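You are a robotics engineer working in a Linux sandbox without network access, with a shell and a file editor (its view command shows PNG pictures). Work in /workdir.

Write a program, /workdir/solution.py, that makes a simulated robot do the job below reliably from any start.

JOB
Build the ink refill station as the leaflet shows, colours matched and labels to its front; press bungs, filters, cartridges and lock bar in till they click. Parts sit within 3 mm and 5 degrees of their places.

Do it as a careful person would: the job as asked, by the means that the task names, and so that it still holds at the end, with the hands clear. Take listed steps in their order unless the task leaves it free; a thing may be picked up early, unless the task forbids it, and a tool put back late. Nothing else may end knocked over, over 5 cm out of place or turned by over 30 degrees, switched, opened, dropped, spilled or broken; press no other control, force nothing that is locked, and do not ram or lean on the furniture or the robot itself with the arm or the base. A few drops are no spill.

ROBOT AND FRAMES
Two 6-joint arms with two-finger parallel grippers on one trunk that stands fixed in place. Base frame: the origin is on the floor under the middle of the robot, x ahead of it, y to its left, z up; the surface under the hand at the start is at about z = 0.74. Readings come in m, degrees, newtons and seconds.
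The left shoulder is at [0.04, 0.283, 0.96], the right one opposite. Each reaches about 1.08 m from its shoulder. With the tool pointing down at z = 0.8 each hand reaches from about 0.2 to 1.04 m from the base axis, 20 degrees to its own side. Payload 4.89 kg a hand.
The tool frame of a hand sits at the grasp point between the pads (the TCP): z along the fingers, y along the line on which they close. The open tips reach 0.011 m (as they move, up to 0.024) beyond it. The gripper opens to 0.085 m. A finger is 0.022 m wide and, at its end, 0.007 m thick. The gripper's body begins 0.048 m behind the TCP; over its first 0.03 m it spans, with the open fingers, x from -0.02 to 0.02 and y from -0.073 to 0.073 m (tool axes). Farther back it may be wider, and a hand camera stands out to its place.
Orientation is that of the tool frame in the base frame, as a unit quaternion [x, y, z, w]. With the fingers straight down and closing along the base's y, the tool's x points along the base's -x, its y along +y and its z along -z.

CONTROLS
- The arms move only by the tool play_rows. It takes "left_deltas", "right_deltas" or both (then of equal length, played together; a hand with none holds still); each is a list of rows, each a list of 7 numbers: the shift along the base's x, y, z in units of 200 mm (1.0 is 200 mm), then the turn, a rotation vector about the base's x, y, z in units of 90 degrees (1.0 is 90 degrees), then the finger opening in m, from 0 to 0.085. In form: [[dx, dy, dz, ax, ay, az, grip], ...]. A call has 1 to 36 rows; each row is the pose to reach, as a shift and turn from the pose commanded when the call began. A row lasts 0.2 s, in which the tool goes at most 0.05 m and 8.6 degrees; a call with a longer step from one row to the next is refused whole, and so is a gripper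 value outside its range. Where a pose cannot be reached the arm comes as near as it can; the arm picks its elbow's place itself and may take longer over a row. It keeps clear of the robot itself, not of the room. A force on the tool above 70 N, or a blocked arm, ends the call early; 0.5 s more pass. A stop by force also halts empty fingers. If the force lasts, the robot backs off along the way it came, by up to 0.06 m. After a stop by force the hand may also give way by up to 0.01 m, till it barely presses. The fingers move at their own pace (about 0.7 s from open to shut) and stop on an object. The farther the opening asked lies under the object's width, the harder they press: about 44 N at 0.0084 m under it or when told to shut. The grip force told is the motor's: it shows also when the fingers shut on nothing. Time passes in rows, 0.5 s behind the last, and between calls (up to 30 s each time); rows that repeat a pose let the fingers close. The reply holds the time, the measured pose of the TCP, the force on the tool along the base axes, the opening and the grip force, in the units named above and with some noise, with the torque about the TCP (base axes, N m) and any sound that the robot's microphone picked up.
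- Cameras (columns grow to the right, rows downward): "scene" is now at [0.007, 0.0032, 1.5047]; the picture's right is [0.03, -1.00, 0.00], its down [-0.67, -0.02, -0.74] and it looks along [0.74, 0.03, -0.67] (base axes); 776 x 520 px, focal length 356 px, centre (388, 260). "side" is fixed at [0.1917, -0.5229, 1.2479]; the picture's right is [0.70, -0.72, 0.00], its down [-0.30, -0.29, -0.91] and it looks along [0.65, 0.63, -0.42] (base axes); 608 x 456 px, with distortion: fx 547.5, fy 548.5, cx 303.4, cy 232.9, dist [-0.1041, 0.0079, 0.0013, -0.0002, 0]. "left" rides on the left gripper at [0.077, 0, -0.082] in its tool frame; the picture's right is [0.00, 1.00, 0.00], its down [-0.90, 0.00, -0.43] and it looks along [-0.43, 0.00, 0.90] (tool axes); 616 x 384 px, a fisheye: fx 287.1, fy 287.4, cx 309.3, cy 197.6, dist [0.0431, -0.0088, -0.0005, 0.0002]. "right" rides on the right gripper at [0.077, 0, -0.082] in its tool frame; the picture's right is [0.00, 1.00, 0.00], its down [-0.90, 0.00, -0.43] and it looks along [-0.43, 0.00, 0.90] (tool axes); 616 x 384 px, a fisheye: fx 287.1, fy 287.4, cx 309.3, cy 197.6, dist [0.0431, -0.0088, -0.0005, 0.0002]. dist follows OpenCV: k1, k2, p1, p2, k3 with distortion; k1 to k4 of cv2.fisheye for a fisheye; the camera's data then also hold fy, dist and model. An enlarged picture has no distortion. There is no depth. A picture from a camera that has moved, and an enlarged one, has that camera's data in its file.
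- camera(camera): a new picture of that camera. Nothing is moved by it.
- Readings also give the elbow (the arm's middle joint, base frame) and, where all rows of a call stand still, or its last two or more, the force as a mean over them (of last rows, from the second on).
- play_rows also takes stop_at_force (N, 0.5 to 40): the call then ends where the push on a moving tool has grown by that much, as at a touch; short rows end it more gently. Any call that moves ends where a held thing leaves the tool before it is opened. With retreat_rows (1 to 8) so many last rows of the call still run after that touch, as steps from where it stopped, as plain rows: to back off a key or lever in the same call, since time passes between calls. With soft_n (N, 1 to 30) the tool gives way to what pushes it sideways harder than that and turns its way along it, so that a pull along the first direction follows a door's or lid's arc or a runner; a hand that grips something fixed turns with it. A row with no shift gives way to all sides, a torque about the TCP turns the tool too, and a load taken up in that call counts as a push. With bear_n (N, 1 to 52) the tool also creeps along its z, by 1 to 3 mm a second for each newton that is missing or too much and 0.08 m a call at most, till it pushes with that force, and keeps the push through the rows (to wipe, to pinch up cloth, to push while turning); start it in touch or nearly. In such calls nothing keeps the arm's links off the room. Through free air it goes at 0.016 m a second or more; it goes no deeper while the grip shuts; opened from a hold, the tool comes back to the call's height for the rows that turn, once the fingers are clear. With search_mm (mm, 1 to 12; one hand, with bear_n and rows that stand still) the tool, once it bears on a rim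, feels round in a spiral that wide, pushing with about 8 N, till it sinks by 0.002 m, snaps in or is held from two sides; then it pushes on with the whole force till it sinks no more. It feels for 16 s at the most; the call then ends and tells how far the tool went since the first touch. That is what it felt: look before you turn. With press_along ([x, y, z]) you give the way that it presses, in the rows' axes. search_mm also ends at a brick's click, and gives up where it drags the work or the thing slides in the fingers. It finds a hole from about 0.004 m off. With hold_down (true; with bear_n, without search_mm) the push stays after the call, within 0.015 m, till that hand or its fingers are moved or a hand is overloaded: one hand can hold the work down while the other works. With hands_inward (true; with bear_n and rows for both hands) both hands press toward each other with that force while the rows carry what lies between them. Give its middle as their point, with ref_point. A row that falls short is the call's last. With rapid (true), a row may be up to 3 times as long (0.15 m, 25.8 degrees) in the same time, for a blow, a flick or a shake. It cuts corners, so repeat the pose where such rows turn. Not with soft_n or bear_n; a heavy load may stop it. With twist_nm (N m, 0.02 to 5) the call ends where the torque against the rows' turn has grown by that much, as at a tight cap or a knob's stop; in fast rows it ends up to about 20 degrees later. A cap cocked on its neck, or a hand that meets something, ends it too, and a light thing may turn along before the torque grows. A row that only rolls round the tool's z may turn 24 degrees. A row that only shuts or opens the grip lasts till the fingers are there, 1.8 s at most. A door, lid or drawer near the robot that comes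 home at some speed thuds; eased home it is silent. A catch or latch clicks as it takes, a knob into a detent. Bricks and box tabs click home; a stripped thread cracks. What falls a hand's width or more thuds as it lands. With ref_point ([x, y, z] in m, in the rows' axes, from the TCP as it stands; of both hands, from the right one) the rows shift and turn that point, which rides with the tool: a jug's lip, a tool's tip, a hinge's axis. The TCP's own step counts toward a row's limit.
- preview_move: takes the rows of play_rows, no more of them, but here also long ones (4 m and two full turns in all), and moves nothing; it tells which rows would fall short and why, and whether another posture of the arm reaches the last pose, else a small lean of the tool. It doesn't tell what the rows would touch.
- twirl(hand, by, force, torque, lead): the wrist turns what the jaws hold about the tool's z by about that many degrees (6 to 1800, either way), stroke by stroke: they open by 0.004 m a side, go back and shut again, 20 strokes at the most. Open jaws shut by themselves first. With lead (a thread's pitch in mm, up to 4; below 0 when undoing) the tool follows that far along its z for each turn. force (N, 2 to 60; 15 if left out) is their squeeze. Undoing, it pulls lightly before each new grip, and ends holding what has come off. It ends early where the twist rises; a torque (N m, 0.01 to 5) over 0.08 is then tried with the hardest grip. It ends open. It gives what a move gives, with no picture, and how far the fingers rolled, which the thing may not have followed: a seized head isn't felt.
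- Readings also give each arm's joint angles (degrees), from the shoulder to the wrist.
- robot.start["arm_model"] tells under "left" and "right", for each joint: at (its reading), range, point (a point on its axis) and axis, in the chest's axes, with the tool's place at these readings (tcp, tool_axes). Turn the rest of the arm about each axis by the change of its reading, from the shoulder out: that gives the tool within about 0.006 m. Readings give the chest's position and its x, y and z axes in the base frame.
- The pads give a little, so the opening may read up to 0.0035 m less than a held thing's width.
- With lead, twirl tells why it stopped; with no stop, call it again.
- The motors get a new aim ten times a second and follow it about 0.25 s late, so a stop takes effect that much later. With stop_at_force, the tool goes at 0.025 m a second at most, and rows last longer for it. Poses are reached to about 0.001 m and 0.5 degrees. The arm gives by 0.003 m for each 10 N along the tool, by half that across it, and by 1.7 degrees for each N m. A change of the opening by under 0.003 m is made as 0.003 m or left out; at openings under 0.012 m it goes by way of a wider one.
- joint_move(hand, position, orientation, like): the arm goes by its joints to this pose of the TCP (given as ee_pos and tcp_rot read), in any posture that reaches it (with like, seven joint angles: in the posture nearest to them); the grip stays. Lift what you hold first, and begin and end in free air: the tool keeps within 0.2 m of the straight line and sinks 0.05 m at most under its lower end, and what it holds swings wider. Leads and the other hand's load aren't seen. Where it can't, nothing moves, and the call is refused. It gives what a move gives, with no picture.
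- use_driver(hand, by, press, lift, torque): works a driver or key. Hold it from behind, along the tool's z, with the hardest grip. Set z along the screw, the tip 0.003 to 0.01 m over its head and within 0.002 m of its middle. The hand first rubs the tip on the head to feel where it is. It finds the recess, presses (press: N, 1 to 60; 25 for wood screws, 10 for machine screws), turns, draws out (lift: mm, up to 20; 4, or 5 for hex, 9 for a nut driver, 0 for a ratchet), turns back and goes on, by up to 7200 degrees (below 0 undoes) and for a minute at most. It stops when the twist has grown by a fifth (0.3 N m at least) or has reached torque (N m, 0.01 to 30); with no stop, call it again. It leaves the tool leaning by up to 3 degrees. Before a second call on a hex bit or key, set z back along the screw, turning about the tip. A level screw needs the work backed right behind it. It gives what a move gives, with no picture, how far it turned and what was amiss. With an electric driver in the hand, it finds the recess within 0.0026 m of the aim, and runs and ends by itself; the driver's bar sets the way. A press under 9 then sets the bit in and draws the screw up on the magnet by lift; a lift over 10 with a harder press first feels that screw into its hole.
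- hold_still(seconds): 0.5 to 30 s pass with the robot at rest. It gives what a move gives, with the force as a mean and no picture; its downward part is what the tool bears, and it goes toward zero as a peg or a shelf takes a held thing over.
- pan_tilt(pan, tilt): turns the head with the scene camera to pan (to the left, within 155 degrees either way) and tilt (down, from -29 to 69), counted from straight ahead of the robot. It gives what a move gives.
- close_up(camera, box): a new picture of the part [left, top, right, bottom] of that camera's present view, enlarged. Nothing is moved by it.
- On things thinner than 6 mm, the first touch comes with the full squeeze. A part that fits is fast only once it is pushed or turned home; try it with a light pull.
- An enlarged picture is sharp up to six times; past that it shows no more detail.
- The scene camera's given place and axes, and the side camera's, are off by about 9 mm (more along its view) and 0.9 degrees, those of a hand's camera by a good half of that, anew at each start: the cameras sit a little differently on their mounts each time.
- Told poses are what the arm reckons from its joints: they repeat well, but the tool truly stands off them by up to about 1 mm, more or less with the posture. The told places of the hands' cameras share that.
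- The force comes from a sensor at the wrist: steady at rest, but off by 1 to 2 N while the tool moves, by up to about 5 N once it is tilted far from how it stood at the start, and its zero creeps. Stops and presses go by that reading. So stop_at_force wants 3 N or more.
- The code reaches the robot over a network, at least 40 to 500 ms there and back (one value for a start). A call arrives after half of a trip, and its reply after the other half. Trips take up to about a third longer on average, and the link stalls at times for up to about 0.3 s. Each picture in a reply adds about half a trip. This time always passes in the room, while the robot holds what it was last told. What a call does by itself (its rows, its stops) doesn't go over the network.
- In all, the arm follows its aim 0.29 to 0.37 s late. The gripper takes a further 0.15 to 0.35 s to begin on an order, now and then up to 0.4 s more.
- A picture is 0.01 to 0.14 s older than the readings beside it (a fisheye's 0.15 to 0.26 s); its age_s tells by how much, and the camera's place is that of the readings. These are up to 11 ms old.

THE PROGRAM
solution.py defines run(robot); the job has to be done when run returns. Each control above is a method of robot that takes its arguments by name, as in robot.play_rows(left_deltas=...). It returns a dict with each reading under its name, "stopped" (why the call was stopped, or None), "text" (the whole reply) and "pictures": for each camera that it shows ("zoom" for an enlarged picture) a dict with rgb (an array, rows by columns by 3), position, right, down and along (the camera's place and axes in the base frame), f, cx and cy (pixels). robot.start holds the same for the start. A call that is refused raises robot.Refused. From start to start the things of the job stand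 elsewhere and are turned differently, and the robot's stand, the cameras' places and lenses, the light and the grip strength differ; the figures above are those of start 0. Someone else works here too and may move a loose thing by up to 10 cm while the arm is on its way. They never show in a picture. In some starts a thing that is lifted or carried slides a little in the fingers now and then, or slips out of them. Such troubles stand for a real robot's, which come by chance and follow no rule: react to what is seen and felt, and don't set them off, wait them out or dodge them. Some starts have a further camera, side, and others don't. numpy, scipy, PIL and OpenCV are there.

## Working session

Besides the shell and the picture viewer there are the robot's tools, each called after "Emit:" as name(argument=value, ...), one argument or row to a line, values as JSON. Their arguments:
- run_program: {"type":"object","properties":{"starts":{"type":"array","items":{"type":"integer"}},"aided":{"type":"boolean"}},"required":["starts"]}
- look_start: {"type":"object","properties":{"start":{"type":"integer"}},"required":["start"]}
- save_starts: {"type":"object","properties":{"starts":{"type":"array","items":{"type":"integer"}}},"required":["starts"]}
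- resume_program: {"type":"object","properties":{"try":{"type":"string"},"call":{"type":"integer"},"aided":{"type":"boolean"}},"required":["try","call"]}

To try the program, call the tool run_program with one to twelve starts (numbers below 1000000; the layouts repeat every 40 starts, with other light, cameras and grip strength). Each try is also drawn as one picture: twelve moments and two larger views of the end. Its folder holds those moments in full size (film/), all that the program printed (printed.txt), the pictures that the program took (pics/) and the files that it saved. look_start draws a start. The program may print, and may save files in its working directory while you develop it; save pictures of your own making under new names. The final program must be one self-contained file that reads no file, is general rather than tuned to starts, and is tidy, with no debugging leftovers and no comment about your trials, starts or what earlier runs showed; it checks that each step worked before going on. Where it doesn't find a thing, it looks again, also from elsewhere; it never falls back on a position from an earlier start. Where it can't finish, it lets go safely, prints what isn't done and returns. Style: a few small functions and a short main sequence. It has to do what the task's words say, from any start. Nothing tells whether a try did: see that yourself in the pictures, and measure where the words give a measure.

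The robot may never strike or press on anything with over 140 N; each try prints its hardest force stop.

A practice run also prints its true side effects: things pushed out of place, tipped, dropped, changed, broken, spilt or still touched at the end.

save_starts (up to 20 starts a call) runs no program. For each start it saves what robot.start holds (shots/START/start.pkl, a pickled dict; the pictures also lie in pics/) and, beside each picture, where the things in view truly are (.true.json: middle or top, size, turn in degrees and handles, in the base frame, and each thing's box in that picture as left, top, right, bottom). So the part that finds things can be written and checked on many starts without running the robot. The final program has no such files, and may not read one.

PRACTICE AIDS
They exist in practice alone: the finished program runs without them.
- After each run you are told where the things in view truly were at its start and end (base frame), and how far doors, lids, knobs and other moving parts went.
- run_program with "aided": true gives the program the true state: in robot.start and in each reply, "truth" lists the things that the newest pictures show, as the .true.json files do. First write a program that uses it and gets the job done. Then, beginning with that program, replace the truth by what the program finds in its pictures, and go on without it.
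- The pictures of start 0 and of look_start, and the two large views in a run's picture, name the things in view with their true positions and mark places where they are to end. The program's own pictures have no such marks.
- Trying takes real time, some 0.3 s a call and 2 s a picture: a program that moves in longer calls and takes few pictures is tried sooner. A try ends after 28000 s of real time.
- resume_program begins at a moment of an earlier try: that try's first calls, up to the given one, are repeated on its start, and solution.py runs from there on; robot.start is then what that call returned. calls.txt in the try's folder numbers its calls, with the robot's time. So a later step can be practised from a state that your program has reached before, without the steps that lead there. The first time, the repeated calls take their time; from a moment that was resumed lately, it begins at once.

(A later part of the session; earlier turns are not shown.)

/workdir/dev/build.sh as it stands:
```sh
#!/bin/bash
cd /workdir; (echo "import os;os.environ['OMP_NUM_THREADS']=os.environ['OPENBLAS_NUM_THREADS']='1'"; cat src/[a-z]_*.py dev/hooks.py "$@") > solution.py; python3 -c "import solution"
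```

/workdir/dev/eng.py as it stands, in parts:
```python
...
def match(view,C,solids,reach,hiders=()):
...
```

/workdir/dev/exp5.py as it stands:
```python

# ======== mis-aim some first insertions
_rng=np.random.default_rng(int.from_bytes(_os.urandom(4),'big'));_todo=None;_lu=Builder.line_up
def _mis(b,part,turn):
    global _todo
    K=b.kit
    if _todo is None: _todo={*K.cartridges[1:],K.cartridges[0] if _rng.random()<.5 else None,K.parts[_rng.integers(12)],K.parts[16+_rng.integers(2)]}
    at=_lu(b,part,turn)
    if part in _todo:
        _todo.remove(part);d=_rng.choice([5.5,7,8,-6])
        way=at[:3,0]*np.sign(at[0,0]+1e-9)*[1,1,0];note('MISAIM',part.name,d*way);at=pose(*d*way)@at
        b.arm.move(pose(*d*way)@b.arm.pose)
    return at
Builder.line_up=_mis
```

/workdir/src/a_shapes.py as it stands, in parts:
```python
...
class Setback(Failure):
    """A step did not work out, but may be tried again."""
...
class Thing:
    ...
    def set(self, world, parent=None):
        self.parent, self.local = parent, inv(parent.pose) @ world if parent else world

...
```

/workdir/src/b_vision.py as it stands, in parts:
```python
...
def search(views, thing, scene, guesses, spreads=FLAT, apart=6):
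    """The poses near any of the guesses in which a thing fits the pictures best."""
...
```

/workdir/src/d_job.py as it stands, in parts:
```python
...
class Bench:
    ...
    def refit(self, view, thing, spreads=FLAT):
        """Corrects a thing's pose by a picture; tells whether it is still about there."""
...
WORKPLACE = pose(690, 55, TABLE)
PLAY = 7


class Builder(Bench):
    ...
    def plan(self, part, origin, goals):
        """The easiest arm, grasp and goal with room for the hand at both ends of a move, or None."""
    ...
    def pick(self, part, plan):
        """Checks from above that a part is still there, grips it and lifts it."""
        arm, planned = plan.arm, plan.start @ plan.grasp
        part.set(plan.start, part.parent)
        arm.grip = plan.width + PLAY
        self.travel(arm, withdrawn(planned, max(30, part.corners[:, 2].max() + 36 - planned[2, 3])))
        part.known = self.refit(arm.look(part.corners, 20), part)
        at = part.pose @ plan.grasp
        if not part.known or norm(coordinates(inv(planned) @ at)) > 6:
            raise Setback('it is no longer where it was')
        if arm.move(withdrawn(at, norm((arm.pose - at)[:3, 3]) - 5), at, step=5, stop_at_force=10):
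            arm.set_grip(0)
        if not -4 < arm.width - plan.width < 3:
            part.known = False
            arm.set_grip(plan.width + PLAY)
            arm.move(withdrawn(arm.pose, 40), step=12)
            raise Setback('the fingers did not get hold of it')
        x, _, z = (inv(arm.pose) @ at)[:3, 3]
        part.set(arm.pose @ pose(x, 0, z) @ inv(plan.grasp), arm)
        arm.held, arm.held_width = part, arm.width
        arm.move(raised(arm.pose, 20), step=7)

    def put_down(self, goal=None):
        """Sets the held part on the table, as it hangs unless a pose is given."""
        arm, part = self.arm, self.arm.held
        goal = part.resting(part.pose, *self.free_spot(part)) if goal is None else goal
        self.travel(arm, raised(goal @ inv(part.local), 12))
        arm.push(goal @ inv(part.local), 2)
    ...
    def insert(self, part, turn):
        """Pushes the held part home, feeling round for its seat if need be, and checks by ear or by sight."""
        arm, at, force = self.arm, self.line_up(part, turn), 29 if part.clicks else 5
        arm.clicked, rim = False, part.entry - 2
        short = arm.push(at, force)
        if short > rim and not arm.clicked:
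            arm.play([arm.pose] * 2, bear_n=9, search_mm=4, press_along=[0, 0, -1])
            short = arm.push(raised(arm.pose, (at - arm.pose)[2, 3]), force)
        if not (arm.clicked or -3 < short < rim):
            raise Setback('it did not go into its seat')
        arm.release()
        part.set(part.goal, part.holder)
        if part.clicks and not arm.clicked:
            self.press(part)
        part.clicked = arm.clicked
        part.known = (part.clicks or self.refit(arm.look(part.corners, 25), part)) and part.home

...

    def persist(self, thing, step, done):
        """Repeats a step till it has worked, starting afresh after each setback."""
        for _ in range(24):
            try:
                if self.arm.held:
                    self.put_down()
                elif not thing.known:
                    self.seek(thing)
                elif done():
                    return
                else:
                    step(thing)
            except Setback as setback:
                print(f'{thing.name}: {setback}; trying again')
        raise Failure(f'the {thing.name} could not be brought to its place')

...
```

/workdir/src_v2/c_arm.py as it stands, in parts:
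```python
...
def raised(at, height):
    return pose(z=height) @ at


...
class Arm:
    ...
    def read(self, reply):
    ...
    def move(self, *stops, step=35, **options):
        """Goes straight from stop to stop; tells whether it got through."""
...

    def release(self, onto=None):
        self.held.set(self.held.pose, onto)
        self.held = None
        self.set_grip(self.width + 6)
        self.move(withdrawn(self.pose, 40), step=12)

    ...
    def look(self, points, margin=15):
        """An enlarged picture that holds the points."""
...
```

```bash
cd /workdir; for d in runs/025_*; do echo "== $d"; awk '/MISAIM/{on=1;n=0} /^INSTALL/{on=0} on&&/MISAIM|push|PRESS|found|doubt|SETBACK|DRAG|SET_ASIDE/{n++; if(n<=9) print}' $d/log.txt | sed -e 's/real .*//' -e 's/cartridge/c/' | cut -c1-95; done
```

```text
== runs/025_start170
MISAIM filter for black [-5.77 -1.55 -0.  ]
  push filter for black 29 off [1.66 0.3 ] short 0.3 False
PRESS ['filter for black'] 
  push None 34 off [0.19 0.09] short -14.5 False
  doubt filter for black (691 101 752 tilt 29 head -101) [0.39 0.44 0.34]
  doubt filter for black (691 102 753 tilt 45 head -83) [0.41 0.24 0.37]
  found filter for black (755 106 825 tilt 88 head 90) [0.82 0.85 0.78]
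SET_ASIDE ['filter for black'] 
DRAG_CLEAR ['filter for black'] 
== runs/025_start171
MISAIM filter for cyan [ 5.48 -0.05  0.  ]
  push filter for cyan 29 off [ 3.99 -0.67] short 4.3 False
PRESS ['filter for cyan'] 
  push None 34 off [0.15 0.4 ] short -15.0 False
  found filter for cyan (961 72 748 tilt 90 head 108) [0.8  0.95 0.82]
  push filter for cyan 29 off [0.64 0.19] short -0.5 True
MISAIM black c [0.02 7.   0.  ]
SETBACK it slipped out of the fingers
  doubt black c (724 53 840 tilt 91 head -179) [0.59 0.2  0.65]
  doubt black c (722 72 845 tilt 165 head -179) [0.58 0.32 0.82 0.66]
  found black c (651 98 775 tilt 91 head 90) [0.82 0.91 0.69]
SET_ASIDE ['black c'] 
DRAG_CLEAR ['black c'] 
  doubt black c (512 -49 768 tilt 92 head -180) [0.66 0.04 0.68]
  doubt black c (486 -116 778 tilt 90 head 91) [0.74 0.07 0.28]
MISAIM cyan c [ 8.   -0.11  0.  ]
  push cyan c 29 off [-0.14  0.31] short 14.4 False
  push cyan c 29 off [-1.1 -0.2] short 11.0 False
PRESS ['cyan c'] 
  push None 34 off [-0.05 -0.3 ] short 12.5 False
  found cyan c (653 75 781 tilt 23 head 179) [0.86 0.79 0.82 0.7 ]
  push cyan c 29 off [-0.02  0.37] short -1.3 True
MISAIM magenta c [ 8.   -0.11  0.  ]
  push magenta c 29 off [0.49 1.23] short 14.7 False
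  push magenta c 29 off [-0.5 -0.3] short 11.8 False
PRESS ['magenta c'] 
  push None 34 off [0.47 0.33] short 13.0 False
  doubt magenta c (660 41 784 tilt 24 head 179) [0.37 0.54 0.29 0.36]
  found magenta c (654 40 781 tilt 24 head 180) [0.85 0.85 0.79 0.48]
  push magenta c 29 off [0.85 0.51] short -0.9 True
MISAIM yellow c [0.02 7.   0.  ]
  push yellow c 29 off [0.64 0.13] short 13.9 False
  push yellow c 29 off [ 0.2 -0.4] short -0.4 True
MISAIM lock bar [ 6.76 -0.02  0.  ]
  push lock bar 29 off [3.25 0.81] short 8.6 False
  push lock bar 29 off [0.1 0. ] short 0.1 False
PRESS ['lock bar'] 
  push None 34 off [0.21 0.  ] short 0.5 False
  found lock bar (665 59 806 tilt 2 head 179) [0.61 0.81 0.66]
  push lock bar 29 off [ 1.17 -0.02] short -1.3 True
== runs/025_start172
MISAIM filter for magenta [7.97 0.07 0.  ]
  push filter for magenta 29 off [ 1.29 -0.38] short -0.3 False
PRESS ['filter for magenta'] 
  push None 34 off [-0.09  0.07] short -14.5 False
  found filter for magenta (835 91 749 tilt 90 head -105) [0.74 0.85 0.69]
SET_ASIDE ['filter for magenta'] 
  push filter for magenta 2 off [0.14 0.25] short -0.4 False
  found filter for magenta (781 260 748 tilt 91 head 180) [0.75 0.89 0.84]
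  push filter for magenta 29 off [-0.09  0.1 ] short -0.2 True
MISAIM cyan c [7.   0.01 0.  ]
  push cyan c 29 off [-0.08  0.37] short 18.2 False
  push cyan c 29 off [-2.4  1.6] short -2.4 False
PRESS ['cyan c'] 
  push None 34 off [-0.16 -0.02] short 13.4 False
  found cyan c (661 74 782 tilt 27 head 180) [0.83 0.91 0.77 0.92]
  push cyan c 29 off [-0.   -0.03] short -0.6 True
MISAIM magenta c [ 7.   -0.03  0.  ]
  push magenta c 29 off [-0.43 -0.05] short 12.2 False
  push magenta c 29 off [1.2 0.3] short -1.5 True
MISAIM yellow c [0.  5.5 0. ]
  push yellow c 29 off [ 0.06 -0.56] short 13.4 False
  push yellow c 29 off [-0.3  0.1] short -1.8 True
MISAIM lock bar [-5.8  -0.01 -0.  ]
  push lock bar 29 off [-0.03  0.36] short 7.1 False
PRESS ['lock bar'] 
  push None 34 off [ 0.09 -0.06] short -15.7 False
  found lock bar (553 57 748 tilt 90 head -171) [0.68 0.88 0.77]
SET_ASIDE ['lock bar'] 
  push lock bar 2 off [-0.29  0.43] short 0.3 True
  found lock bar (595 -146 749 tilt 90 head -120) [0.99 0.57 0.72]
  push lock bar 29 off [-0.31  0.09] short 0.2 True
== runs/025_start173
MISAIM magenta tank [ 0.04  7.   -0.  ]
  push magenta tank 5 off [-2.32 -0.32] short 24.8 False
  push magenta tank 5 off [ 0.  -0.1] short 0.2 False
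MISAIM black c [ 0.02 -8.   -0.  ]
  push black c 29 off [-0.24 -0.23] short 11.5 False
PRESS ['black c'] 
  push None 34 off [ 0.09 -0.09] short -15.8 False
  doubt black c (486 201 780 tilt 74 head 91) [0.69 0.05 0.4 ]
  doubt black c (512 232 733 tilt 89 head 179) [0.61 0.03 0.57]
  found black c (654 79 776 tilt 91 head 88) [0.97 0.89 0.74]
SET_ASIDE ['black c'] 
DRAG_CLEAR ['black c'] 
MISAIM cyan c [ 8.   -0.07  0.  ]
  push cyan c 29 off [ 0.12 -0.64] short 12.4 False
  push cyan c 29 off [ 0.5 -0.1] short 0.1 False
PRESS ['cyan c'] 
  push None 34 off [-0.24 -0.  ] short 12.8 False
  found cyan c (657 74 782 tilt 24 head 179) [0.89 0.77 0.75 0.76]
  push cyan c 29 off [-0.01  0.24] short -0.4 True
MISAIM magenta c [-6.   -0.03 -0.  ]
  push magenta c 29 off [3.44 0.17] short 2.6 False
PRESS ['magenta c'] 
  push None 34 off [-0.48  0.74] short 12.4 False
  found magenta c (650 40 782 tilt 26 head 1) [0.75 0.88 0.67]
  push magenta c 29 off [ 0.07 -0.24] short -0.1 True
MISAIM yellow c [ 0.02 -8.   -0.  ]
  push yellow c 29 off [-0.55  0.75] short 12.5 False
  push yellow c 29 off [-0.6 -0.2] short -2.1 False
PRESS ['yellow c'] 
  push None 34 off [ 1.07 -0.05] short -9.0 False
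  found yellow c (655 15 780 tilt 41 head 90) [1.   0.94 0.81]
SET_ASIDE ['yellow c'] 
DRAG_CLEAR ['yellow c'] 
  found yellow c (656 16 779 tilt 39 head 91) [1.   0.97 0.8 ]
== runs/025_start174
MISAIM filter for yellow [6.97 0.05 0.  ]
  push filter for yellow 29 off [ 3.28 -1.4 ] short -7.3 False
SETBACK it did not go into its seat
SETBACK it slipped out of the fingers
  found filter for yellow (601 -95 748 tilt 90 head 3) [0.81 1.   0.64]
SET_ASIDE ['filter for yellow'] 
  push filter for yellow 2 off [ 0.38 -0.52] short -0.7 False
  found filter for yellow (598 -241 748 tilt 90 head -0) [0.86 0.98 0.67]
  push filter for yellow 29 off [ 0.38 -0.25] short -0.6 True
MISAIM black c [ 0.03  5.48 -0.  ]
  push black c 29 off [0.68 0.26] short 13.7 False
  push black c 29 off [-0.2  0.3] short -0.7 True
MISAIM cyan c [ 7.   -0.01  0.  ]
  push cyan c 29 off [0.21 0.21] short 13.4 False
  push cyan c 29 off [ 0.6 -0.2] short 11.7 False
PRESS ['cyan c'] 
  push None 34 off [ 0.2 -0.3] short 12.9 False
  found cyan c (654 72 781 tilt 23 head -180) [0.85 0.82 0.78 0.63]
  push cyan c 29 off [0.27 0.27] short -0.6 True
MISAIM magenta c [-6.    0.04 -0.  ]
  push magenta c 29 off [ 2.77 -0.23] short 2.9 False
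PRESS ['magenta c'] 
  push None 34 off [-0.2  0.9] short 12.6 False
  found magenta c (648 38 782 tilt 26 head -0) [0.76 0.96 0.68]
  push magenta c 29 off [-0.53  0.14] short -0.5 True
MISAIM yellow c [-0.03 -6.    0.  ]
  push yellow c 29 off [0.39 0.48] short 13.2 False
  push yellow c 29 off [1.  3.4] short 0.5 False
PRESS ['yellow c'] 
  push None 34 off [ 0.26 -0.78] short -10.3 False
  found yellow c (652 13 780 tilt 40 head 90) [1.   0.98 0.77]
SET_ASIDE ['yellow c'] 
DRAG_CLEAR ['yellow c'] 
  found yellow c (651 13 780 tilt 39 head 89) [1.   0.99 0.75]
MISAIM hood [-6.    0.01 -0.  ]
  push hood 5 off [-0.2   0.56] short 16.1 False
  push hood 5 off [ 0.  -0.1] short 9.2 False
SETBACK it did not go into its seat
  push hood 2 off [-0.06 -0.62] short -0.4 False
SETBACK it is no longer where it was
  found hood (641 -164 771 tilt 1 head 4) [0.95 0.99 0.95]
  push hood 5 off [-0.32 -0.26] short -0.1 False
== runs/025_start590029
MISAIM magenta bung [7.97 0.09 0.  ]
  push magenta bung 29 off [3.35 0.3 ] short 2.1 False
PRESS ['magenta bung'] 
  push None 34 off [-1.27  0.47] short -8.7 False
  found magenta bung (743 37 834 tilt 3 head -62) [0.58 0.99 0.53]
  push magenta bung 29 off [0.63 0.11] short -0.4 True
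MISAIM black c [ 0.07 -7.    0.  ]
  push black c 29 off [0.99 5.26] short 6.4 False
PRESS ['black c'] 
  push None 34 off [ 0.97 -0.2 ] short 4.7 False
  found black c (736 19 838 tilt 170 head -7) [0.8 0.4 0.8]
SET_ASIDE ['black c'] 
SETBACK it is no longer where it was
  found black c (740 13 819 tilt 127 head 174) [0.52 0.75 0.62 0.49]
SET_ASIDE ['black c'] 
```

```bash
cd /workdir && python3 - <<'E'
import glob,re,numpy as np
for f in sorted(glob.glob('runs/01[6-9]*/calls.txt')):
    L=[l.split() for l in open(f)];run=0;out=[]
    for l in L:
        if l[-1]=='play_rows': run+=1
        else:
            if run>=10 and int(l[0])>140: out.append((l[0],run))
            run=0
    if out: print(f,out)
for kind in ('cartridge','bung','filter','lock bar'):
    S=[]
    for f in glob.glob('runs/0*/log.txt'):
        if '/025_' in f: continue
        for l in open(f):
            m=re.match(r'  push .*%s.* 29 .*short (\S+) (\S+)'%kind,l)
            if m: S.append((float(m.group(1)),m.group(2),f.split('/')[1]))
    S.sort();print(kind,len(S),S[:6],[s for s in S if s[1]!='True'])
E
awk '/MISAIM/{on=1} on' runs/025_start170/log.txt | grep -v "^  search" | awk '!/^   #/ || /stopped|heard/' | sed -e 's/real .*//' | cut -c1-190 | uniq | tail -62
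```

```text
runs/016_start165/calls.txt [('328', 11), ('354', 10)]
runs/019_start590029/calls.txt [('313', 10)]
cartridge 204 [(-5.0, 'True', '015_start150'), (-1.4, 'True', '012_start112'), (-1.2, 'True', '012_start100'), (-0.7, 'True', '012_start22'), (-0.6, 'True', '012_start100'), (-0.6, 'True', '014_start132')] []
bung 216 [(-1.3, 'True', '013_start117'), (-0.9, 'True', '013_start120'), (-0.8, 'True', '013_start130'), (-0.7, 'True', '012_start113'), (-0.6, 'True', '012_start108'), (-0.6, 'True', '013_start119')] []
filter 209 [(-1.2, 'True', '013_start117'), (-0.9, 'True', '012_start4'), (-0.9, 'True', '013_start124'), (-0.9, 'True', '013_start130'), (-0.9, 'True', '013_start131'), (-0.8, 'True', '013_start119')] [(0.4, 'False', '012_start104'), (2.4, 'False', '012_start104')]
lock bar 54 [(-1.0, 'True', '024_start170'), (-0.5, 'True', '014_start135'), (-0.4, 'True', '012_start22'), (-0.3, 'True', '014_start141'), (-0.3, 'True', '024_start173'), (-0.2, 'True', '013_start117')] [(3.1, 'False', '024_start170'), (7.8, 'False', '024_start170'), (9.2, 'False', '013_start116')]
MISAIM filter for black [-5.77 -1.55 -0.  ]
  push filter for black 29 off [1.66 0.3 ] short 0.3 False
   #261 t652 r n2 [747.3 105.9 858.4] F [0.4, -0.2, 0.2] w24.1  {'heard': 'thud'}
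PRESS ['filter for black'] 
  push None 34 off [0.19 0.09] short -14.5 False
SEEK ['filter for black'] 
  doubt filter for black (691 101 752 tilt 29 head -101) [0.39 0.44 0.34]
  doubt filter for black (691 102 753 tilt 45 head -83) [0.41 0.24 0.37]
  found filter for black (755 106 825 tilt 88 head 90) [0.82 0.85 0.78]
  plan filter for black None
SET_ASIDE ['filter for black'] 
  plan filter for black None
DRAG_CLEAR ['filter for black'] 
SETBACK there is no room for the fingers
SEEK ['filter for black'] 
  doubt filter for black (686 113 750 tilt 91 head -0) [0.43 0.23 0.26]
  found filter for black (749 103 826 tilt 170 head -141) [0.74 0.76 0.6 ]
  plan filter for black None
SET_ASIDE ['filter for black'] 
  plan filter for black None
DRAG_CLEAR ['filter for black'] 
SETBACK there is no room for the fingers
SEEK ['filter for black'] 
  doubt filter for black (688 102 750 tilt 21 head -44) [0.46 0.17 0.41]
  found filter for black (743 104 826 tilt 172 head -141) [0.59 0.81 0.78]
  plan filter for black None
SET_ASIDE ['filter for black'] 
  plan filter for black None
DRAG_CLEAR ['filter for black'] 
SETBACK there is no room for the fingers
SEEK ['filter for black'] 
  doubt filter for black (702 113 750 tilt 87 head -179) [0.31 0.26 0.49]
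  found filter for black (742 104 827 tilt 57 head -86) [0.46 0.79 0.7 ]
  plan filter for black None
SET_ASIDE ['filter for black'] 
  plan filter for black None
DRAG_CLEAR ['filter for black'] 
SETBACK there is no room for the fingers
SEEK ['filter for black'] 
  doubt filter for black (697 101 750 tilt 54 head 133) [0.08 0.07 0.2 ]
  found filter for black (741 107 832 tilt 87 head -72) [0.67 0.71 0.56]
  plan filter for black None
SET_ASIDE ['filter for black'] 
  plan filter for black None
  plan filter for black ('left', 23.0, '[740.6 106.9 851.9 -0.0 -0.0 17.7]', '[738.9 259.3 768.6 -0.0 -0.0 120.0]', '(739 259 749 tilt 90 head 30)')
  refit #374 filter for black True 0.77/39 d [0.8 3.1 0.4 4.7 -1.3 0.0] now [734.2 116.5 832.3 80.4 -70.4 95.9]
   #378 t1353 l n22 [743.2 265.3 875.2] F [-5.2, 0.6, 5.0] w15.2  {'stopped': 'stopped in row 21 (left hand): the force on the tool passed its limit at 70 N (the readings are', 'stops so far
SETBACK it slipped out of the fingers
SEEK ['filter for black'] 
  doubt filter for black (859 243 751 tilt 178 head 56) [0.7  0.73 0.02]
  doubt filter for black (806 137 750 tilt 66 head 66) [0.39 0.59 0.38]
END ['filter for black', 'filter for cyan', 'filter for magenta', 'filter for yellow', 'black cartridge', 'cyan cartridge', 'magenta cartridge', 'yellow cartridge', 'lock bar', 'hood']
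END 
```

```bash
cd /workdir && grep -E "^   #37[5-9] " runs/025_start170/log.txt | cut -c1-100; for r in 024_start170 013_start116; do echo == $r; sed -n "/INSTALL \['lock bar'\]/,/INSTALL \['hood'\]/p" runs/$r/log.txt | grep -E "push|PRESS|found|SETBACK|plan|SET_AS" | sed -e 's/real .*//' | cut -c1-170; done; echo; sed -n 312,372p runs/016_start165/calls.txt | awk '{printf "%s:%s:%s ", $1,$2,substr($4,1,1)} END{print ""}'
python3 - <<'E'
import glob,re,numpy as np,collections
R=collections.defaultdict(list)
for f in glob.glob('runs/01[2345]*/log.txt')+glob.glob('runs/02[45]*/log.txt'):
    name=None;L=open(f).read().split('\n')
    for i,l in enumerate(L):
        m=re.match(r'  refit #\d+ (.*) True',l)
        if m and i+3<len(L) and "'stop_at_force': 10" in L[i+1] and L[i+3].startswith('   #') and L[i+2].startswith('   #'):
            F=[np.array(eval(re.search(r'F (\[.*?\])',L[i+k]).group(1))) for k in (1,3)]
            k=m.group(1);k='filter' if 'filter' in k else k.split()[-1]
            R[k].append((round(float(np.linalg.norm(F[1]-F[0])),1),round(float(F[1][2]-F[0][2]),1),f.split('/')[1]))
for k in R: print(k,len(R[k]),np.median([r[1] for r in R[k]]),sorted(R[k])[-4:])
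E
```

```text
   #375 t1345 l n9 [739.9 105.9 852.8] F [-0.7, 0.0, 0.5] w29.7 {'stop_at_force': 10} 
   #376 t1347 l n2 [739.7 106.4 852.8] F [-0.5, 2.4, 0.3] w22.4  
   #377 t1348 l n4 [739.1 105.7 872.1] F [-0.9, -0.8, -8.8] w22.4  
   #378 t1353 l n22 [743.2 265.3 875.2] F [-5.2, 0.6, 5.0] w15.2  {'stopped': 'stopped in row 21 (le
   #379 t1358 l n20 [686.3 161.2 997. ] F [-0.4, -0.3, -0.6] w85.1  {'stops so far': '1, the hardest
== 024_start170
  plan lock bar ('right', 50.0, '[998.4 -198.9 770.2 -0.2 -15.0 -1.3]', '[650.7 57.1 826.6 -0.1 -15.0 -0.4]', '(655 57 807 tilt 0 head -0)')
SETBACK it slipped out of the fingers
  found lock bar (800 -51 748 tilt 7 head -180) [0.81 0.94 0.66]
  plan lock bar ('right', 50.0, '[801.1 -51.0 773.0 -1.0 2.3 0.2]', '[653.6 57.1 826.9 -0.0 -5.0 -0.4]', '(655 57 807 tilt 0 head -0)')
  push lock bar 29 off [4.35 1.14] short 7.8 False
  push lock bar 29 off [0.7 0.4] short 3.1 False
PRESS ['lock bar'] 
  push None 34 off [1.19 0.75] short 6.7 False
  found lock bar (659 56 799 tilt 177 head 2) [0.55 0.69 0.63]
  plan lock bar None
SET_ASIDE ['lock bar'] 
  plan lock bar None
  plan lock bar None
  plan lock bar None
  plan lock bar None
  plan lock bar None
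  plan lock bar ('left', 18.0, '[659.0 56.6 823.7 -0.0 -0.0 -87.7]', '[660.0 -140.0 776.3 0.0 -0.0 -0.0]', '(660 -140 750 tilt 180 head -90)')
  push lock bar 2 off [-0.17  0.06] short -1.1 True
  found lock bar (660 -140 751 tilt 0 head -90) [1.   0.96 1.  ]
  plan lock bar ('left', 50.0, '[660.4 -139.7 770.6 0.0 0.0 89.9]', '[655.5 56.2 827.0 -0.0 -0.0 -0.2]', '(655 56 807 tilt 0 head -0)')
  push lock bar 29 off [0.26 0.06] short -1.0 True
== 013_start116
  plan lock bar ('right', 50.0, '[1056.8 -151.5 771.0 0.2 -35.0 0.8]', '[648.7 55.6 827.4 0.0 -35.0 0.1]', '(656 56 807 tilt 0 head 0)')
SETBACK it slipped out of the fingers
  found lock bar (1059 -152 751 tilt 0 head 180) [0.61 1.   0.58]
  plan lock bar ('right', 50.0, '[1051.5 -151.7 771.0 -0.1 -35.0 -0.3]', '[648.7 55.6 827.4 0.0 -35.0 0.1]', '(656 56 807 tilt 0 head 0)')
  push lock bar 29 off [-1.8  -0.23] short 9.2 False
  push lock bar 29 off [-0.1  0.3] short 0.1 True

312:729.0:p 313:733.6:p 314:733.6:c 315:737.5:p 316:737.5:c 317:741.9:p 318:743.1:p 319:744.6:p 320:746.4:p 321:748.3:p 322:751.3:p 323:754.9:p 324:756.0:p 325:757.6:p 326:762.5:p 327:767.1:p 328:767.1:c 329:779.0:p 330:779.0:c 331:783.0:p 332:783.1:c 333:787.1:p 334:787.2:c 335:822.4:p 336:822.5:c 337:825.2:p 338:827.4:p 339:829.0:p 340:830.7:p 341:830.8:c 342:834.7:p 343:834.8:c 344:839.1:p 345:840.3:p 346:841.8:p 347:843.6:p 348:845.3:p 349:847.5:p 350:851.1:p 351:852.2:p 352:853.8:p 353:855.9:p 354:856.0:c 355:867.5:p 356:867.5:c 357:871.6:p 358:871.6:c 359:875.7:p 360:875.7:c 361:910.7:p 362:910.8:c 363:913.7:p 364:915.9:p 365:917.5:p 366:919.2:p 367:919.3:c 368:923.3:p 369:923.4:c 370:927.8:p 371:929.0:p 372:930.5:p 
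cartridge 327 -0.9 [(1.9, -1.7, '014_start143'), (1.9, -1.5, '013_start124'), (2.0, -1.7, '014_start132'), (2.4, -1.7, '024_start171')]
tank 314 -1.8 [(2.7, -2.4, '014_start139'), (2.8, -2.6, '012_start114'), (2.9, -2.8, '012_start108'), (3.1, -2.6, '014_start137')]
bung 285 -0.7 [(1.9, -1.7, '012_start113'), (2.1, -2.1, '015_start153'), (2.1, -1.8, '024_start174'), (2.1, -1.4, '014_start143')]
filter 267 -0.5 [(2.0, -1.5, '025_start174'), (2.1, -2.0, '013_start129'), (2.1, -1.9, '025_start171'), (9.3, -9.3, '025_start170')]
bar 70 -1.0 [(1.9, -1.9, '012_start108'), (2.0, -1.8, '014_start143'), (2.1, -2.1, '025_start171'), (2.3, -2.2, '025_start174')]
hood 65 -1.7 [(2.4, -2.4, '015_start152'), (2.6, -2.6, '014_start137'), (2.7, -2.7, '024_start590029'), (2.7, -2.5, '013_start117')]
```

```bash
cd /workdir && grep -B7 -A3 "SETBACK the right arm" runs/025_start172/log.txt | cut -c1-230; python3 - <<'E'
def sub(p,old,new):
    s=open(p).read();assert s.count(old)==1,(p,old);open(p,'w').write(s.replace(old,new))
p='src/d_job.py'
s=open(p).read()
sub(p,s[s.index("        if not (arm.clicked or -3 < short < rim):"):s.index("    def persist(self")],'''        if not (arm.clicked if part.clicks else -3 < short < rim):
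            raise Setback('it did not go into its seat')
        arm.release()
        part.set(part.goal, part.holder)
        part.clicked = arm.clicked
        part.known = part.clicks or (self.refit(arm.look(part.corners, 25), part) and part.home)

''')
sub(p,'''        at = part.pose @ plan.grasp
        if not part.known or''','''        at, unloaded = part.pose @ plan.grasp, arm.load
        if not part.known or''')
sub(p,'''        arm.move(raised(arm.pose, 20), step=7)
''','''        arm.move(raised(arm.pose, 20), step=7)
        if unloaded - arm.load > TOO_HEAVY:
            part.known = False
            arm.move(at, step=5, stop_at_force=20)
            arm.release()
            raise Setback('something else came up with it')
''')
sub(p,'''PLAY = 7
''','''PLAY = 7
TOO_HEAVY = 6  # N; no single part weighs that much.
''')
sub('src/c_arm.py','''    def release(self, onto=None):
        self.held.set(self.held.pose, onto)
''','''    def release(self):
        self.held.set(self.held.pose)
''')
E
grep -n "release(" src/*.py; sed -i 's/_todo={\*K.cartridges\[1:\],K.cartridges\[0\] if _rng.random()<.5 else None,K.parts\[_rng.integers(12)\],K.parts\[16+_rng.integers(2)\]}/_todo={K.cartridges[3*_rng.integers(2)],K.cartridges[1+_rng.integers(2)],K.parts[_rng.integers(8)],K.parts[8+_rng.integers(4)],K.parts[16+_rng.integers(2)]}/' dev/exp5.py; dev/build.sh dev/exp5.py
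```

```text
   #325 t920 r n2 [764.   27.4 849.4] F [-1.3, -1.1, -1.9] w17.5  
  push filter for magenta 29 off [-0.09  0.1 ] short -0.2 True
   #326 t922 r n2 [764.1  27.4 849.3] F [-1.6, -1.2, -0.9] w23.4  
   #327 t924 r n5 [764.3  27.4 889.2] F [-2.0, -1.1, -2.2] w23.4  
INSTALL ['filter for yellow'] real 1354 cpu 375
  plan filter for yellow ('right', 18.0, '[935.7 -150.2 782.2 0.1 -5.0 1.3]', '[752.2 5.3 858.1 -0.0 -5.0 -0.2]', '(754 5 836 tilt 0 head 180)')
   #328 t926 r n16 [800.5 -13.4 890.9] F [-0.6, -1.0, -1.5] w23.4  
SETBACK the right arm was stopped on its way
  plan filter for yellow ('right', 18.0, '[935.7 -150.2 782.2 0.1 -5.0 1.3]', '[752.2 5.3 858.1 -0.0 -5.0 -0.2]', '(754 5 836 tilt 0 head -0)')
   #329 t930 r n15 [ 935.6 -150.2  813. ] F [0.6, -0.2, 0.4] w23.4  
  refit #330 filter for yellow True 0.99/128 d [0.0 -0.3 0.0 0.0 0.0 -3.0] now [-18.1 -53.7 9.0 -0.0 -0.0 -168.0]
src/c_arm.py:84:    def release(self):
src/d_job.py:252:            arm.release()
src/d_job.py:261:        arm.release()
src/d_job.py:315:        arm.release()
Traceback (most recent call last):
  File "<string>", line 1, in <module>
    import solution
  File "/workdir/solution.py", line 1163, in <module>
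    for _n in('install','set_aside','seek','drag_clear','press'): _wrap(Builder,_n,pre=lambda b,*a,_n=_n:note(_n.upper(),[x.name for x in a if hasattr(x,'name')],'real %d cpu %d'%(_t.time()-_S.t0,_t.process_time())))
                                                                  ~~~~~^^^^^^^^^^^^^^^^^^^^^^^^^^^^^^^^^^^^^^^^^^^^^^^^^^^^^^^^^^^^^^^^^^^^^^^^^^^^^^^^^^^^^^^^^^^^^^^^^^^^^^^^^^^^^^^^^^^^^^^^^^^^^^^^^^^^^^^^^^^^^^^^^
  File "/workdir/solution.py", line 1138, in _wrap
    old=getattr(cls,name) if cls else globals()[name]
        ~~~~~~~^^^^^^^^^^
AttributeError: type object 'Builder' has no attribute 'press'
```

```bash
cd /workdir && sed -i "s/,'drag_clear','press')/,'drag_clear','clear_way')/" dev/hooks.py && dev/build.sh dev/exp5.py; cat dev/exp5.py | sed -n 7p; python3 - <<'E'
import glob,re,numpy as np,collections
R=collections.defaultdict(list)
for f in glob.glob('runs/01[2345]*/log.txt')+glob.glob('runs/02[45]*/log.txt'):
    L=open(f).read().split('\n')
    for i,l in enumerate(L):
        m=re.match(r'  refit #\d+ (.*) True',l)
        if m and i+3<len(L) and "'stop_at_force': 10" in L[i+1] and all(L[i+k].startswith('   #') for k in (-1,2,3)):
            F=[np.array(eval(re.search(r'F (\[.*?\])',L[i+k]).group(1))) for k in (-1,3)]
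            k=m.group(1);k='filter' if 'filter' in k else k.split()[-1]
            R[k].append((round(float(F[0][2]-F[1][2]),1),f.split('/')[1]))
for k in R: print(k,len(R[k]),np.median([r[0] for r in R[k]]),sorted(R[k])[-3:])
E
```

```text
    if _todo is None: _todo={K.cartridges[3*_rng.integers(2)],K.cartridges[1+_rng.integers(2)],K.parts[_rng.integers(8)],K.parts[8+_rng.integers(4)],K.parts[16+_rng.integers(2)]}
cartridge 327 0.8 [(1.8, '014_start132'), (2.0, '012_start113'), (2.0, '025_start172')]
tank 314 1.7 [(2.8, '013_start115'), (2.9, '012_start107'), (3.0, '012_start108')]
bung 285 0.6 [(1.9, '015_start153'), (2.1, '012_start113'), (2.2, '024_start174')]
filter 267 0.6 [(1.7, '025_start174'), (2.3, '012_start105'), (8.8, '025_start170')]
bar 70 0.8 [(1.7, '013_start127'), (1.8, '024_start172'), (2.8, '025_start171')]
hood 65 1.7 [(2.4, '014_start137'), (2.4, '015_start155'), (2.5, '013_start117')]
```

Emit:
run_program(
  starts=[590029,170,171,172,173,174],
)

```text
start 590029: the program ran to its end; ended at 1519 s after 548 calls; force stops 0; side effects: none; picture: runs/026_start590029/film.png
truly, at the start (base frame, m): refill station base middle [0.916, 0.06, 0.779], turned -79.0 degrees; black ink tank middle [0.763, 0.331, 0.779], turned -84.0 degrees; cyan ink tank middle [0.755, 0.195, 0.779], turned -72.0 degrees; magenta ink tank middle [0.73, 0.267, 0.779], turned -86.0 degrees; yellow ink tank middle [0.859, 0.307, 0.779], turned -80.0 degrees; clear dust hood middle [0.978, 0.34, 0.772], turned -93.0 degrees; black rubber bung middle [0.903, -0.175, 0.758], turned -85.0 degrees; white air filter middle [0.936, -0.137, 0.76], turned -85.0 degrees; black refill cartridge middle [0.717, -0.238, 0.761], turned -54.0 degrees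; cyan rubber bung middle [0.909, -0.247, 0.758], turned -85.0 degrees; white air filter middle [0.939, -0.173, 0.76], turned -85.0 degrees; cyan refill cartridge middle [0.716, -0.056, 0.761], turned -80.0 degrees; magenta rubber bung middle [0.9, -0.14, 0.758], turned -85.0 degrees; white air filter middle [0.942, -0.208, 0.76], turned -85.0 degrees; magenta refill cartridge middle [0.739, -0.006, 0.761], turned -66.0 degrees; yellow rubber bung middle [0.906, -0.211, 0.758], turned -85.0 degrees
truly, at the end (base frame, m): refill station base middle [0.699, 0.055, 0.779], turned -90.0 degrees; black ink tank middle [0.738, 0.106, 0.793], turned -90.0 degrees; cyan ink tank middle [0.739, 0.073, 0.793], turned -90.0 degrees; magenta ink tank middle [0.739, 0.038, 0.793], turned -90.0 degrees; yellow ink tank middle [0.739, 0.004, 0.793], turned -90.0 degrees; clear dust hood middle [0.739, 0.056, 0.84], turned -90.0 degrees; black rubber bung middle [0.726, 0.106, 0.834], turned -91.0 degrees; white air filter middle [0.753, 0.004, 0.837], turned -86.0 degrees; black refill cartridge middle [0.654, 0.106, 0.775], turned -90.0 degrees; cyan rubber bung middle [0.727, 0.073, 0.834], turned -100.0 degrees; white air filter middle [0.753, 0.073, 0.837], turned -117.0 degrees; cyan refill cartridge middle [0.654, 0.072, 0.775], turned -90.0 degrees; magenta rubber bung middle [0.727, 0.038, 0.834], turned -90.0 degrees; white air filter middle [0.752, 0.106, 0.837], turned -80.0 degrees; magenta refill cartridge middle [0.655, 0.038, 0.775], turned -90.0 degrees; yellow rubber bung middle [0.727, 0.004, 0.834], turned -81.0 degrees
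cyan bung: it slipped out of the fingers; trying again
yellow bung: it did not go into its seat; trying again
filter for black: it did not go into its seat; trying again
cyan cartridge: it did not go into its seat; trying again
yellow cartridge: it did not go into its seat; trying again
yellow cartridge: it is no longer where it was; trying again
yellow cartridge: it slipped out of the fingers; trying again
The station is built.

start 170: the program ran to its end; ended at 1643 s after 593 calls; force stops 0; side effects: none; picture: runs/026_start170/film.png
truly, at the start (base frame, m): refill station base middle [0.894, 0.062, 0.779], turned -97.0 degrees; black ink tank middle [0.777, 0.345, 0.779], turned -93.0 degrees; cyan ink tank middle [0.769, 0.228, 0.779], turned -70.0 degrees; magenta ink tank middle [0.896, 0.455, 0.779], turned -107.0 degrees; yellow ink tank middle [0.867, 0.313, 0.779], turned -65.0 degrees; clear dust hood middle [1.0, 0.322, 0.772], turned -69.0 degrees; black rubber bung middle [0.906, -0.15, 0.758], turned -84.0 degrees; white air filter middle [0.938, -0.111, 0.76], turned -84.0 degrees; black refill cartridge middle [0.729, -0.12, 0.761], turned -84.0 degrees; cyan rubber bung middle [0.913, -0.222, 0.758], turned -84.0 degrees; white air filter middle [0.942, -0.147, 0.76], turned -84.0 degrees; cyan refill cartridge middle [0.829, -0.138, 0.761], turned -102.0 degrees; magenta rubber bung middle [0.902, -0.114, 0.758], turned -84.0 degrees; white air filter middle [0.945, -0.182, 0.76], turned -84.0 degrees; magenta refill cartridge middle [0.75, 0.002, 0.761], turned -68.0 degrees; yellow rubber bung middle [0.909, -0.186, 0.758], turned -84.0 degrees
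truly, at the end (base frame, m): refill station base middle [0.699, 0.056, 0.779], turned -90.0 degrees; black ink tank middle [0.739, 0.107, 0.793], turned -90.0 degrees; cyan ink tank middle [0.739, 0.073, 0.793], turned -90.0 degrees; magenta ink tank middle [0.739, 0.039, 0.793], turned -91.0 degrees; yellow ink tank middle [0.739, 0.005, 0.793], turned -90.0 degrees; clear dust hood middle [0.739, 0.056, 0.84], turned -90.0 degrees; black rubber bung middle [0.727, 0.107, 0.835], turned -153.0 degrees; white air filter middle [0.753, 0.005, 0.837], turned 1.0 degrees; black refill cartridge middle [0.655, 0.108, 0.775], turned -90.0 degrees; cyan rubber bung middle [0.727, 0.073, 0.834], turned -94.0 degrees; white air filter middle [0.753, 0.039, 0.837], turned -90.0 degrees; cyan refill cartridge middle [0.655, 0.074, 0.775], turned -90.0 degrees; magenta rubber bung middle [0.727, 0.039, 0.834], turned -91.0 degrees; white air filter middle [0.753, 0.107, 0.837], turned -74.0 degrees; magenta refill cartridge middle [0.655, 0.04, 0.775], turned -90.0 degrees; yellow rubber bung middle [0.727, 0.005, 0.834], turned -89.0 degrees
black bung: it did not go into its seat; trying again
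black bung: it is no longer where it was; trying again
filter for cyan: it did not go into its seat; trying again
filter for yellow: it slipped out of the fingers; trying again
cyan cartridge: it slipped out of the fingers; trying again
cyan cartridge: it did not go into its seat; trying again
yellow cartridge: it slipped out of the fingers; trying again
yellow cartridge: it did not go into its seat; trying again
lock bar: it slipped out of the fingers; trying again
lock bar: it did not go into its seat; trying again
The station is built.

start 171: the program ran to its end; ended at 1310 s after 498 calls; force stops 0; side effects: none; picture: runs/026_start171/film.png
truly, at the start (base frame, m): refill station base middle [0.929, 0.08, 0.779], turned -84.0 degrees; black ink tank middle [0.743, 0.227, 0.779], turned -89.0 degrees; cyan ink tank middle [0.755, 0.092, 0.779], turned -84.0 degrees; magenta ink tank middle [0.783, 0.345, 0.779], turned -58.0 degrees; yellow ink tank middle [0.833, 0.232, 0.779], turned -83.0 degrees; clear dust hood middle [0.949, 0.341, 0.772], turned -100.0 degrees; black rubber bung middle [0.882, -0.108, 0.758], turned -81.0 degrees; white air filter middle [0.912, -0.067, 0.76], turned -81.0 degrees; black refill cartridge middle [0.723, -0.228, 0.761], turned -109.0 degrees; cyan rubber bung middle [0.894, -0.179, 0.758], turned -81.0 degrees; white air filter middle [0.918, -0.102, 0.76], turned -81.0 degrees; cyan refill cartridge middle [0.7, -0.052, 0.761], turned -125.0 degrees; magenta rubber bung middle [0.877, -0.073, 0.758], turned -81.0 degrees; white air filter middle [0.923, -0.138, 0.76], turned -81.0 degrees; magenta refill cartridge middle [0.791, -0.028, 0.761], turned -53.0 degrees; yellow rubber bung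 middle [0.888, -0.144, 0.758], turned -81.0 degrees
truly, at the end (base frame, m): refill station base middle [0.697, 0.056, 0.779], turned -90.0 degrees; black ink tank middle [0.738, 0.108, 0.793], turned -90.0 degrees; cyan ink tank middle [0.738, 0.074, 0.793], turned -90.0 degrees; magenta ink tank middle [0.737, 0.039, 0.793], turned -90.0 degrees; yellow ink tank middle [0.738, 0.005, 0.793], turned -90.0 degrees; clear dust hood middle [0.737, 0.056, 0.84], turned -90.0 degrees; black rubber bung middle [0.726, 0.108, 0.834], turned -92.0 degrees; white air filter middle [0.752, 0.005, 0.837], turned -61.0 degrees; black refill cartridge middle [0.653, 0.107, 0.775], turned -90.0 degrees; cyan rubber bung middle [0.726, 0.074, 0.834], turned -74.0 degrees; white air filter middle [0.752, 0.074, 0.837], turned -89.0 degrees; cyan refill cartridge middle [0.653, 0.073, 0.775], turned -90.0 degrees; magenta rubber bung middle [0.725, 0.039, 0.834], turned -92.0 degrees; white air filter middle [0.751, 0.04, 0.837], turned -92.0 degrees; magenta refill cartridge middle [0.653, 0.039, 0.775], turned -90.0 degrees; yellow rubber bung middle [0.726, 0.005, 0.834], turned -79.0 degrees
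magenta tank: it slipped out of the fingers; trying again
yellow bung: it did not go into its seat; trying again
filter for yellow: it did not go into its seat; trying again
yellow cartridge: it slipped out of the fingers; trying again
yellow cartridge: it did not go into its seat; trying again
lock bar: it did not go into its seat; trying again
The station is built.

start 172: the program ran to its end; ended at 1068 s after 439 calls; force stops 0; side effects: none; picture: runs/026_start172/film.png
truly, at the start (base frame, m): refill station base middle [0.9, 0.041, 0.779], turned -90.0 degrees; black ink tank middle [0.819, 0.335, 0.779], turned -125.0 degrees; cyan ink tank middle [0.755, 0.098, 0.779], turned -95.0 degrees; magenta ink tank middle [0.791, 0.433, 0.779], turned -88.0 degrees; yellow ink tank middle [0.875, 0.214, 0.779], turned -84.0 degrees; clear dust hood middle [1.0, 0.302, 0.772], turned -94.0 degrees; black rubber bung middle [0.894, -0.176, 0.758], turned -104.0 degrees; white air filter middle [0.938, -0.149, 0.76], turned -104.0 degrees; black refill cartridge middle [0.724, -0.227, 0.761], turned -60.0 degrees; cyan rubber bung middle [0.877, -0.246, 0.758], turned -104.0 degrees; white air filter middle [0.929, -0.184, 0.76], turned -104.0 degrees; cyan refill cartridge middle [0.756, -0.099, 0.761], turned -85.0 degrees; magenta rubber bung middle [0.903, -0.141, 0.758], turned -104.0 degrees; white air filter middle [0.921, -0.219, 0.76], turned -104.0 degrees; magenta refill cartridge middle [0.725, -0.055, 0.761], turned -106.0 degrees; yellow rubber bung middle [0.886, -0.211, 0.758], turned -104.0 degrees
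truly, at the end (base frame, m): refill station base middle [0.698, 0.057, 0.779], turned -90.0 degrees; black ink tank middle [0.738, 0.108, 0.793], turned -90.0 degrees; cyan ink tank middle [0.738, 0.074, 0.793], turned -90.0 degrees; magenta ink tank middle [0.738, 0.04, 0.793], turned -90.0 degrees; yellow ink tank middle [0.738, 0.006, 0.793], turned -90.0 degrees; clear dust hood middle [0.739, 0.057, 0.84], turned -90.0 degrees; black rubber bung middle [0.726, 0.108, 0.834], turned -106.0 degrees; white air filter middle [0.752, 0.006, 0.837], turned -81.0 degrees; black refill cartridge middle [0.654, 0.108, 0.775], turned -90.0 degrees; cyan rubber bung middle [0.726, 0.074, 0.834], turned -101.0 degrees; white air filter middle [0.752, 0.074, 0.837], turned -117.0 degrees; cyan refill cartridge middle [0.654, 0.074, 0.775], turned -90.0 degrees; magenta rubber bung middle [0.726, 0.04, 0.834], turned -106.0 degrees; white air filter middle [0.752, 0.108, 0.837], turned -102.0 degrees; magenta refill cartridge middle [0.654, 0.04, 0.775], turned -90.0 degrees; yellow rubber bung middle [0.726, 0.006, 0.834], turned -102.0 degrees
cyan bung: it slipped out of the fingers; trying again
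filter for yellow: it did not go into its seat; trying again
magenta cartridge: it did not go into its seat; trying again
yellow cartridge: it did not go into its seat; trying again
The station is built.

start 173: the program ran to its end; ended at 1108 s after 462 calls; force stops 0; side effects: none; picture: runs/026_start173/film.png
truly, at the start (base frame, m): refill station base middle [0.861, 0.077, 0.779], turned -83.0 degrees; black ink tank middle [0.771, 0.251, 0.779], turned -117.0 degrees; cyan ink tank middle [0.846, 0.223, 0.779], turned -90.0 degrees; magenta ink tank middle [0.773, 0.329, 0.779], turned -76.0 degrees; yellow ink tank middle [0.869, 0.33, 0.779], turned -100.0 degrees; clear dust hood middle [0.962, 0.295, 0.772], turned -86.0 degrees; black rubber bung middle [0.898, -0.153, 0.758], turned -100.0 degrees; white air filter middle [0.94, -0.124, 0.76], turned -100.0 degrees; black refill cartridge middle [0.794, -0.235, 0.761], turned -107.0 degrees; cyan rubber bung middle [0.885, -0.224, 0.758], turned -100.0 degrees; white air filter middle [0.933, -0.159, 0.76], turned -100.0 degrees; cyan refill cartridge middle [0.732, -0.067, 0.761], turned -98.0 degrees; magenta rubber bung middle [0.904, -0.118, 0.758], turned -100.0 degrees; white air filter middle [0.927, -0.195, 0.76], turned -100.0 degrees; magenta refill cartridge middle [0.794, -0.112, 0.761], turned -126.0 degrees; yellow rubber bung middle [0.891, -0.188, 0.758], turned -100.0 degrees
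truly, at the end (base frame, m): refill station base middle [0.699, 0.058, 0.779], turned -90.0 degrees; black ink tank middle [0.74, 0.109, 0.793], turned -90.0 degrees; cyan ink tank middle [0.74, 0.075, 0.793], turned -90.0 degrees; magenta ink tank middle [0.739, 0.041, 0.793], turned -91.0 degrees; yellow ink tank middle [0.739, 0.006, 0.793], turned -90.0 degrees; clear dust hood middle [0.739, 0.058, 0.84], turned -91.0 degrees; black rubber bung middle [0.728, 0.109, 0.834], turned -105.0 degrees; white air filter middle [0.753, 0.006, 0.837], turned 171.0 degrees; black refill cartridge middle [0.655, 0.109, 0.775], turned -90.0 degrees; cyan rubber bung middle [0.728, 0.075, 0.834], turned -105.0 degrees; white air filter middle [0.754, 0.075, 0.837], turned -91.0 degrees; cyan refill cartridge middle [0.655, 0.075, 0.775], turned -91.0 degrees; magenta rubber bung middle [0.727, 0.041, 0.834], turned -105.0 degrees; white air filter middle [0.753, 0.041, 0.837], turned -106.0 degrees; magenta refill cartridge middle [0.655, 0.041, 0.775], turned -91.0 degrees; yellow rubber bung middle [0.727, 0.006, 0.835], turned -106.0 degrees
filter for yellow: it did not go into its seat; trying again
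filter for yellow: it did not go into its seat; trying again
magenta cartridge: it did not go into its seat; trying again
magenta cartridge: it did not go into its seat; trying again
The station is built.

start 174: the program ran to its end; ended at 1338 s after 472 calls; force stops 0; side effects: none; picture: runs/026_start174/film.png
truly, at the start (base frame, m): refill station base middle [0.873, 0.038, 0.779], turned -88.0 degrees; black ink tank middle [0.762, 0.217, 0.779], turned -64.0 degrees; cyan ink tank middle [0.872, 0.212, 0.779], turned -63.0 degrees; magenta ink tank middle [0.855, 0.344, 0.779], turned -113.0 degrees; yellow ink tank middle [0.834, 0.274, 0.779], turned -83.0 degrees; clear dust hood middle [0.975, 0.306, 0.772], turned -105.0 degrees; black rubber bung middle [0.898, -0.164, 0.758], turned -93.0 degrees; white air filter middle [0.936, -0.13, 0.76], turned -93.0 degrees; black refill cartridge middle [0.941, -0.297, 0.761], turned -48.0 degrees; cyan rubber bung middle [0.895, -0.236, 0.758], turned -93.0 degrees; white air filter middle [0.934, -0.166, 0.76], turned -93.0 degrees; cyan refill cartridge middle [0.714, -0.078, 0.761], turned -125.0 degrees; magenta rubber bung middle [0.9, -0.128, 0.758], turned -93.0 degrees; white air filter middle [0.932, -0.202, 0.76], turned -93.0 degrees; magenta refill cartridge middle [0.8, -0.107, 0.761], turned -82.0 degrees; yellow rubber bung middle [0.896, -0.2, 0.758], turned -93.0 degrees
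truly, at the end (base frame, m): refill station base middle [0.697, 0.056, 0.779], turned -89.0 degrees; black ink tank middle [0.737, 0.108, 0.793], turned -89.0 degrees; cyan ink tank middle [0.737, 0.074, 0.793], turned -89.0 degrees; magenta ink tank middle [0.738, 0.04, 0.793], turned -89.0 degrees; yellow ink tank middle [0.738, 0.006, 0.793], turned -89.0 degrees; clear dust hood middle [0.737, 0.057, 0.84], turned -90.0 degrees; black rubber bung middle [0.725, 0.107, 0.834], turned -89.0 degrees; white air filter middle [0.752, 0.006, 0.837], turned -99.0 degrees; black refill cartridge middle [0.653, 0.107, 0.775], turned -89.0 degrees; cyan rubber bung middle [0.725, 0.074, 0.835], turned 45.0 degrees; white air filter middle [0.751, 0.074, 0.837], turned -89.0 degrees; cyan refill cartridge middle [0.653, 0.073, 0.775], turned -89.0 degrees; magenta rubber bung middle [0.726, 0.039, 0.834], turned -104.0 degrees; white air filter middle [0.751, 0.108, 0.837], turned -86.0 degrees; magenta refill cartridge middle [0.653, 0.039, 0.775], turned -90.0 degrees; yellow rubber bung middle [0.726, 0.006, 0.834], turned -88.0 degrees
cyan cartridge: it slipped out of the fingers; trying again
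cyan bung: it did not go into its seat; trying again
cyan bung: it is no longer where it was; trying again
filter for black: it did not go into its seat; trying again
magenta cartridge: it did not go into its seat; trying again
hood: it slipped out of the fingers; trying again
The station is built.
```

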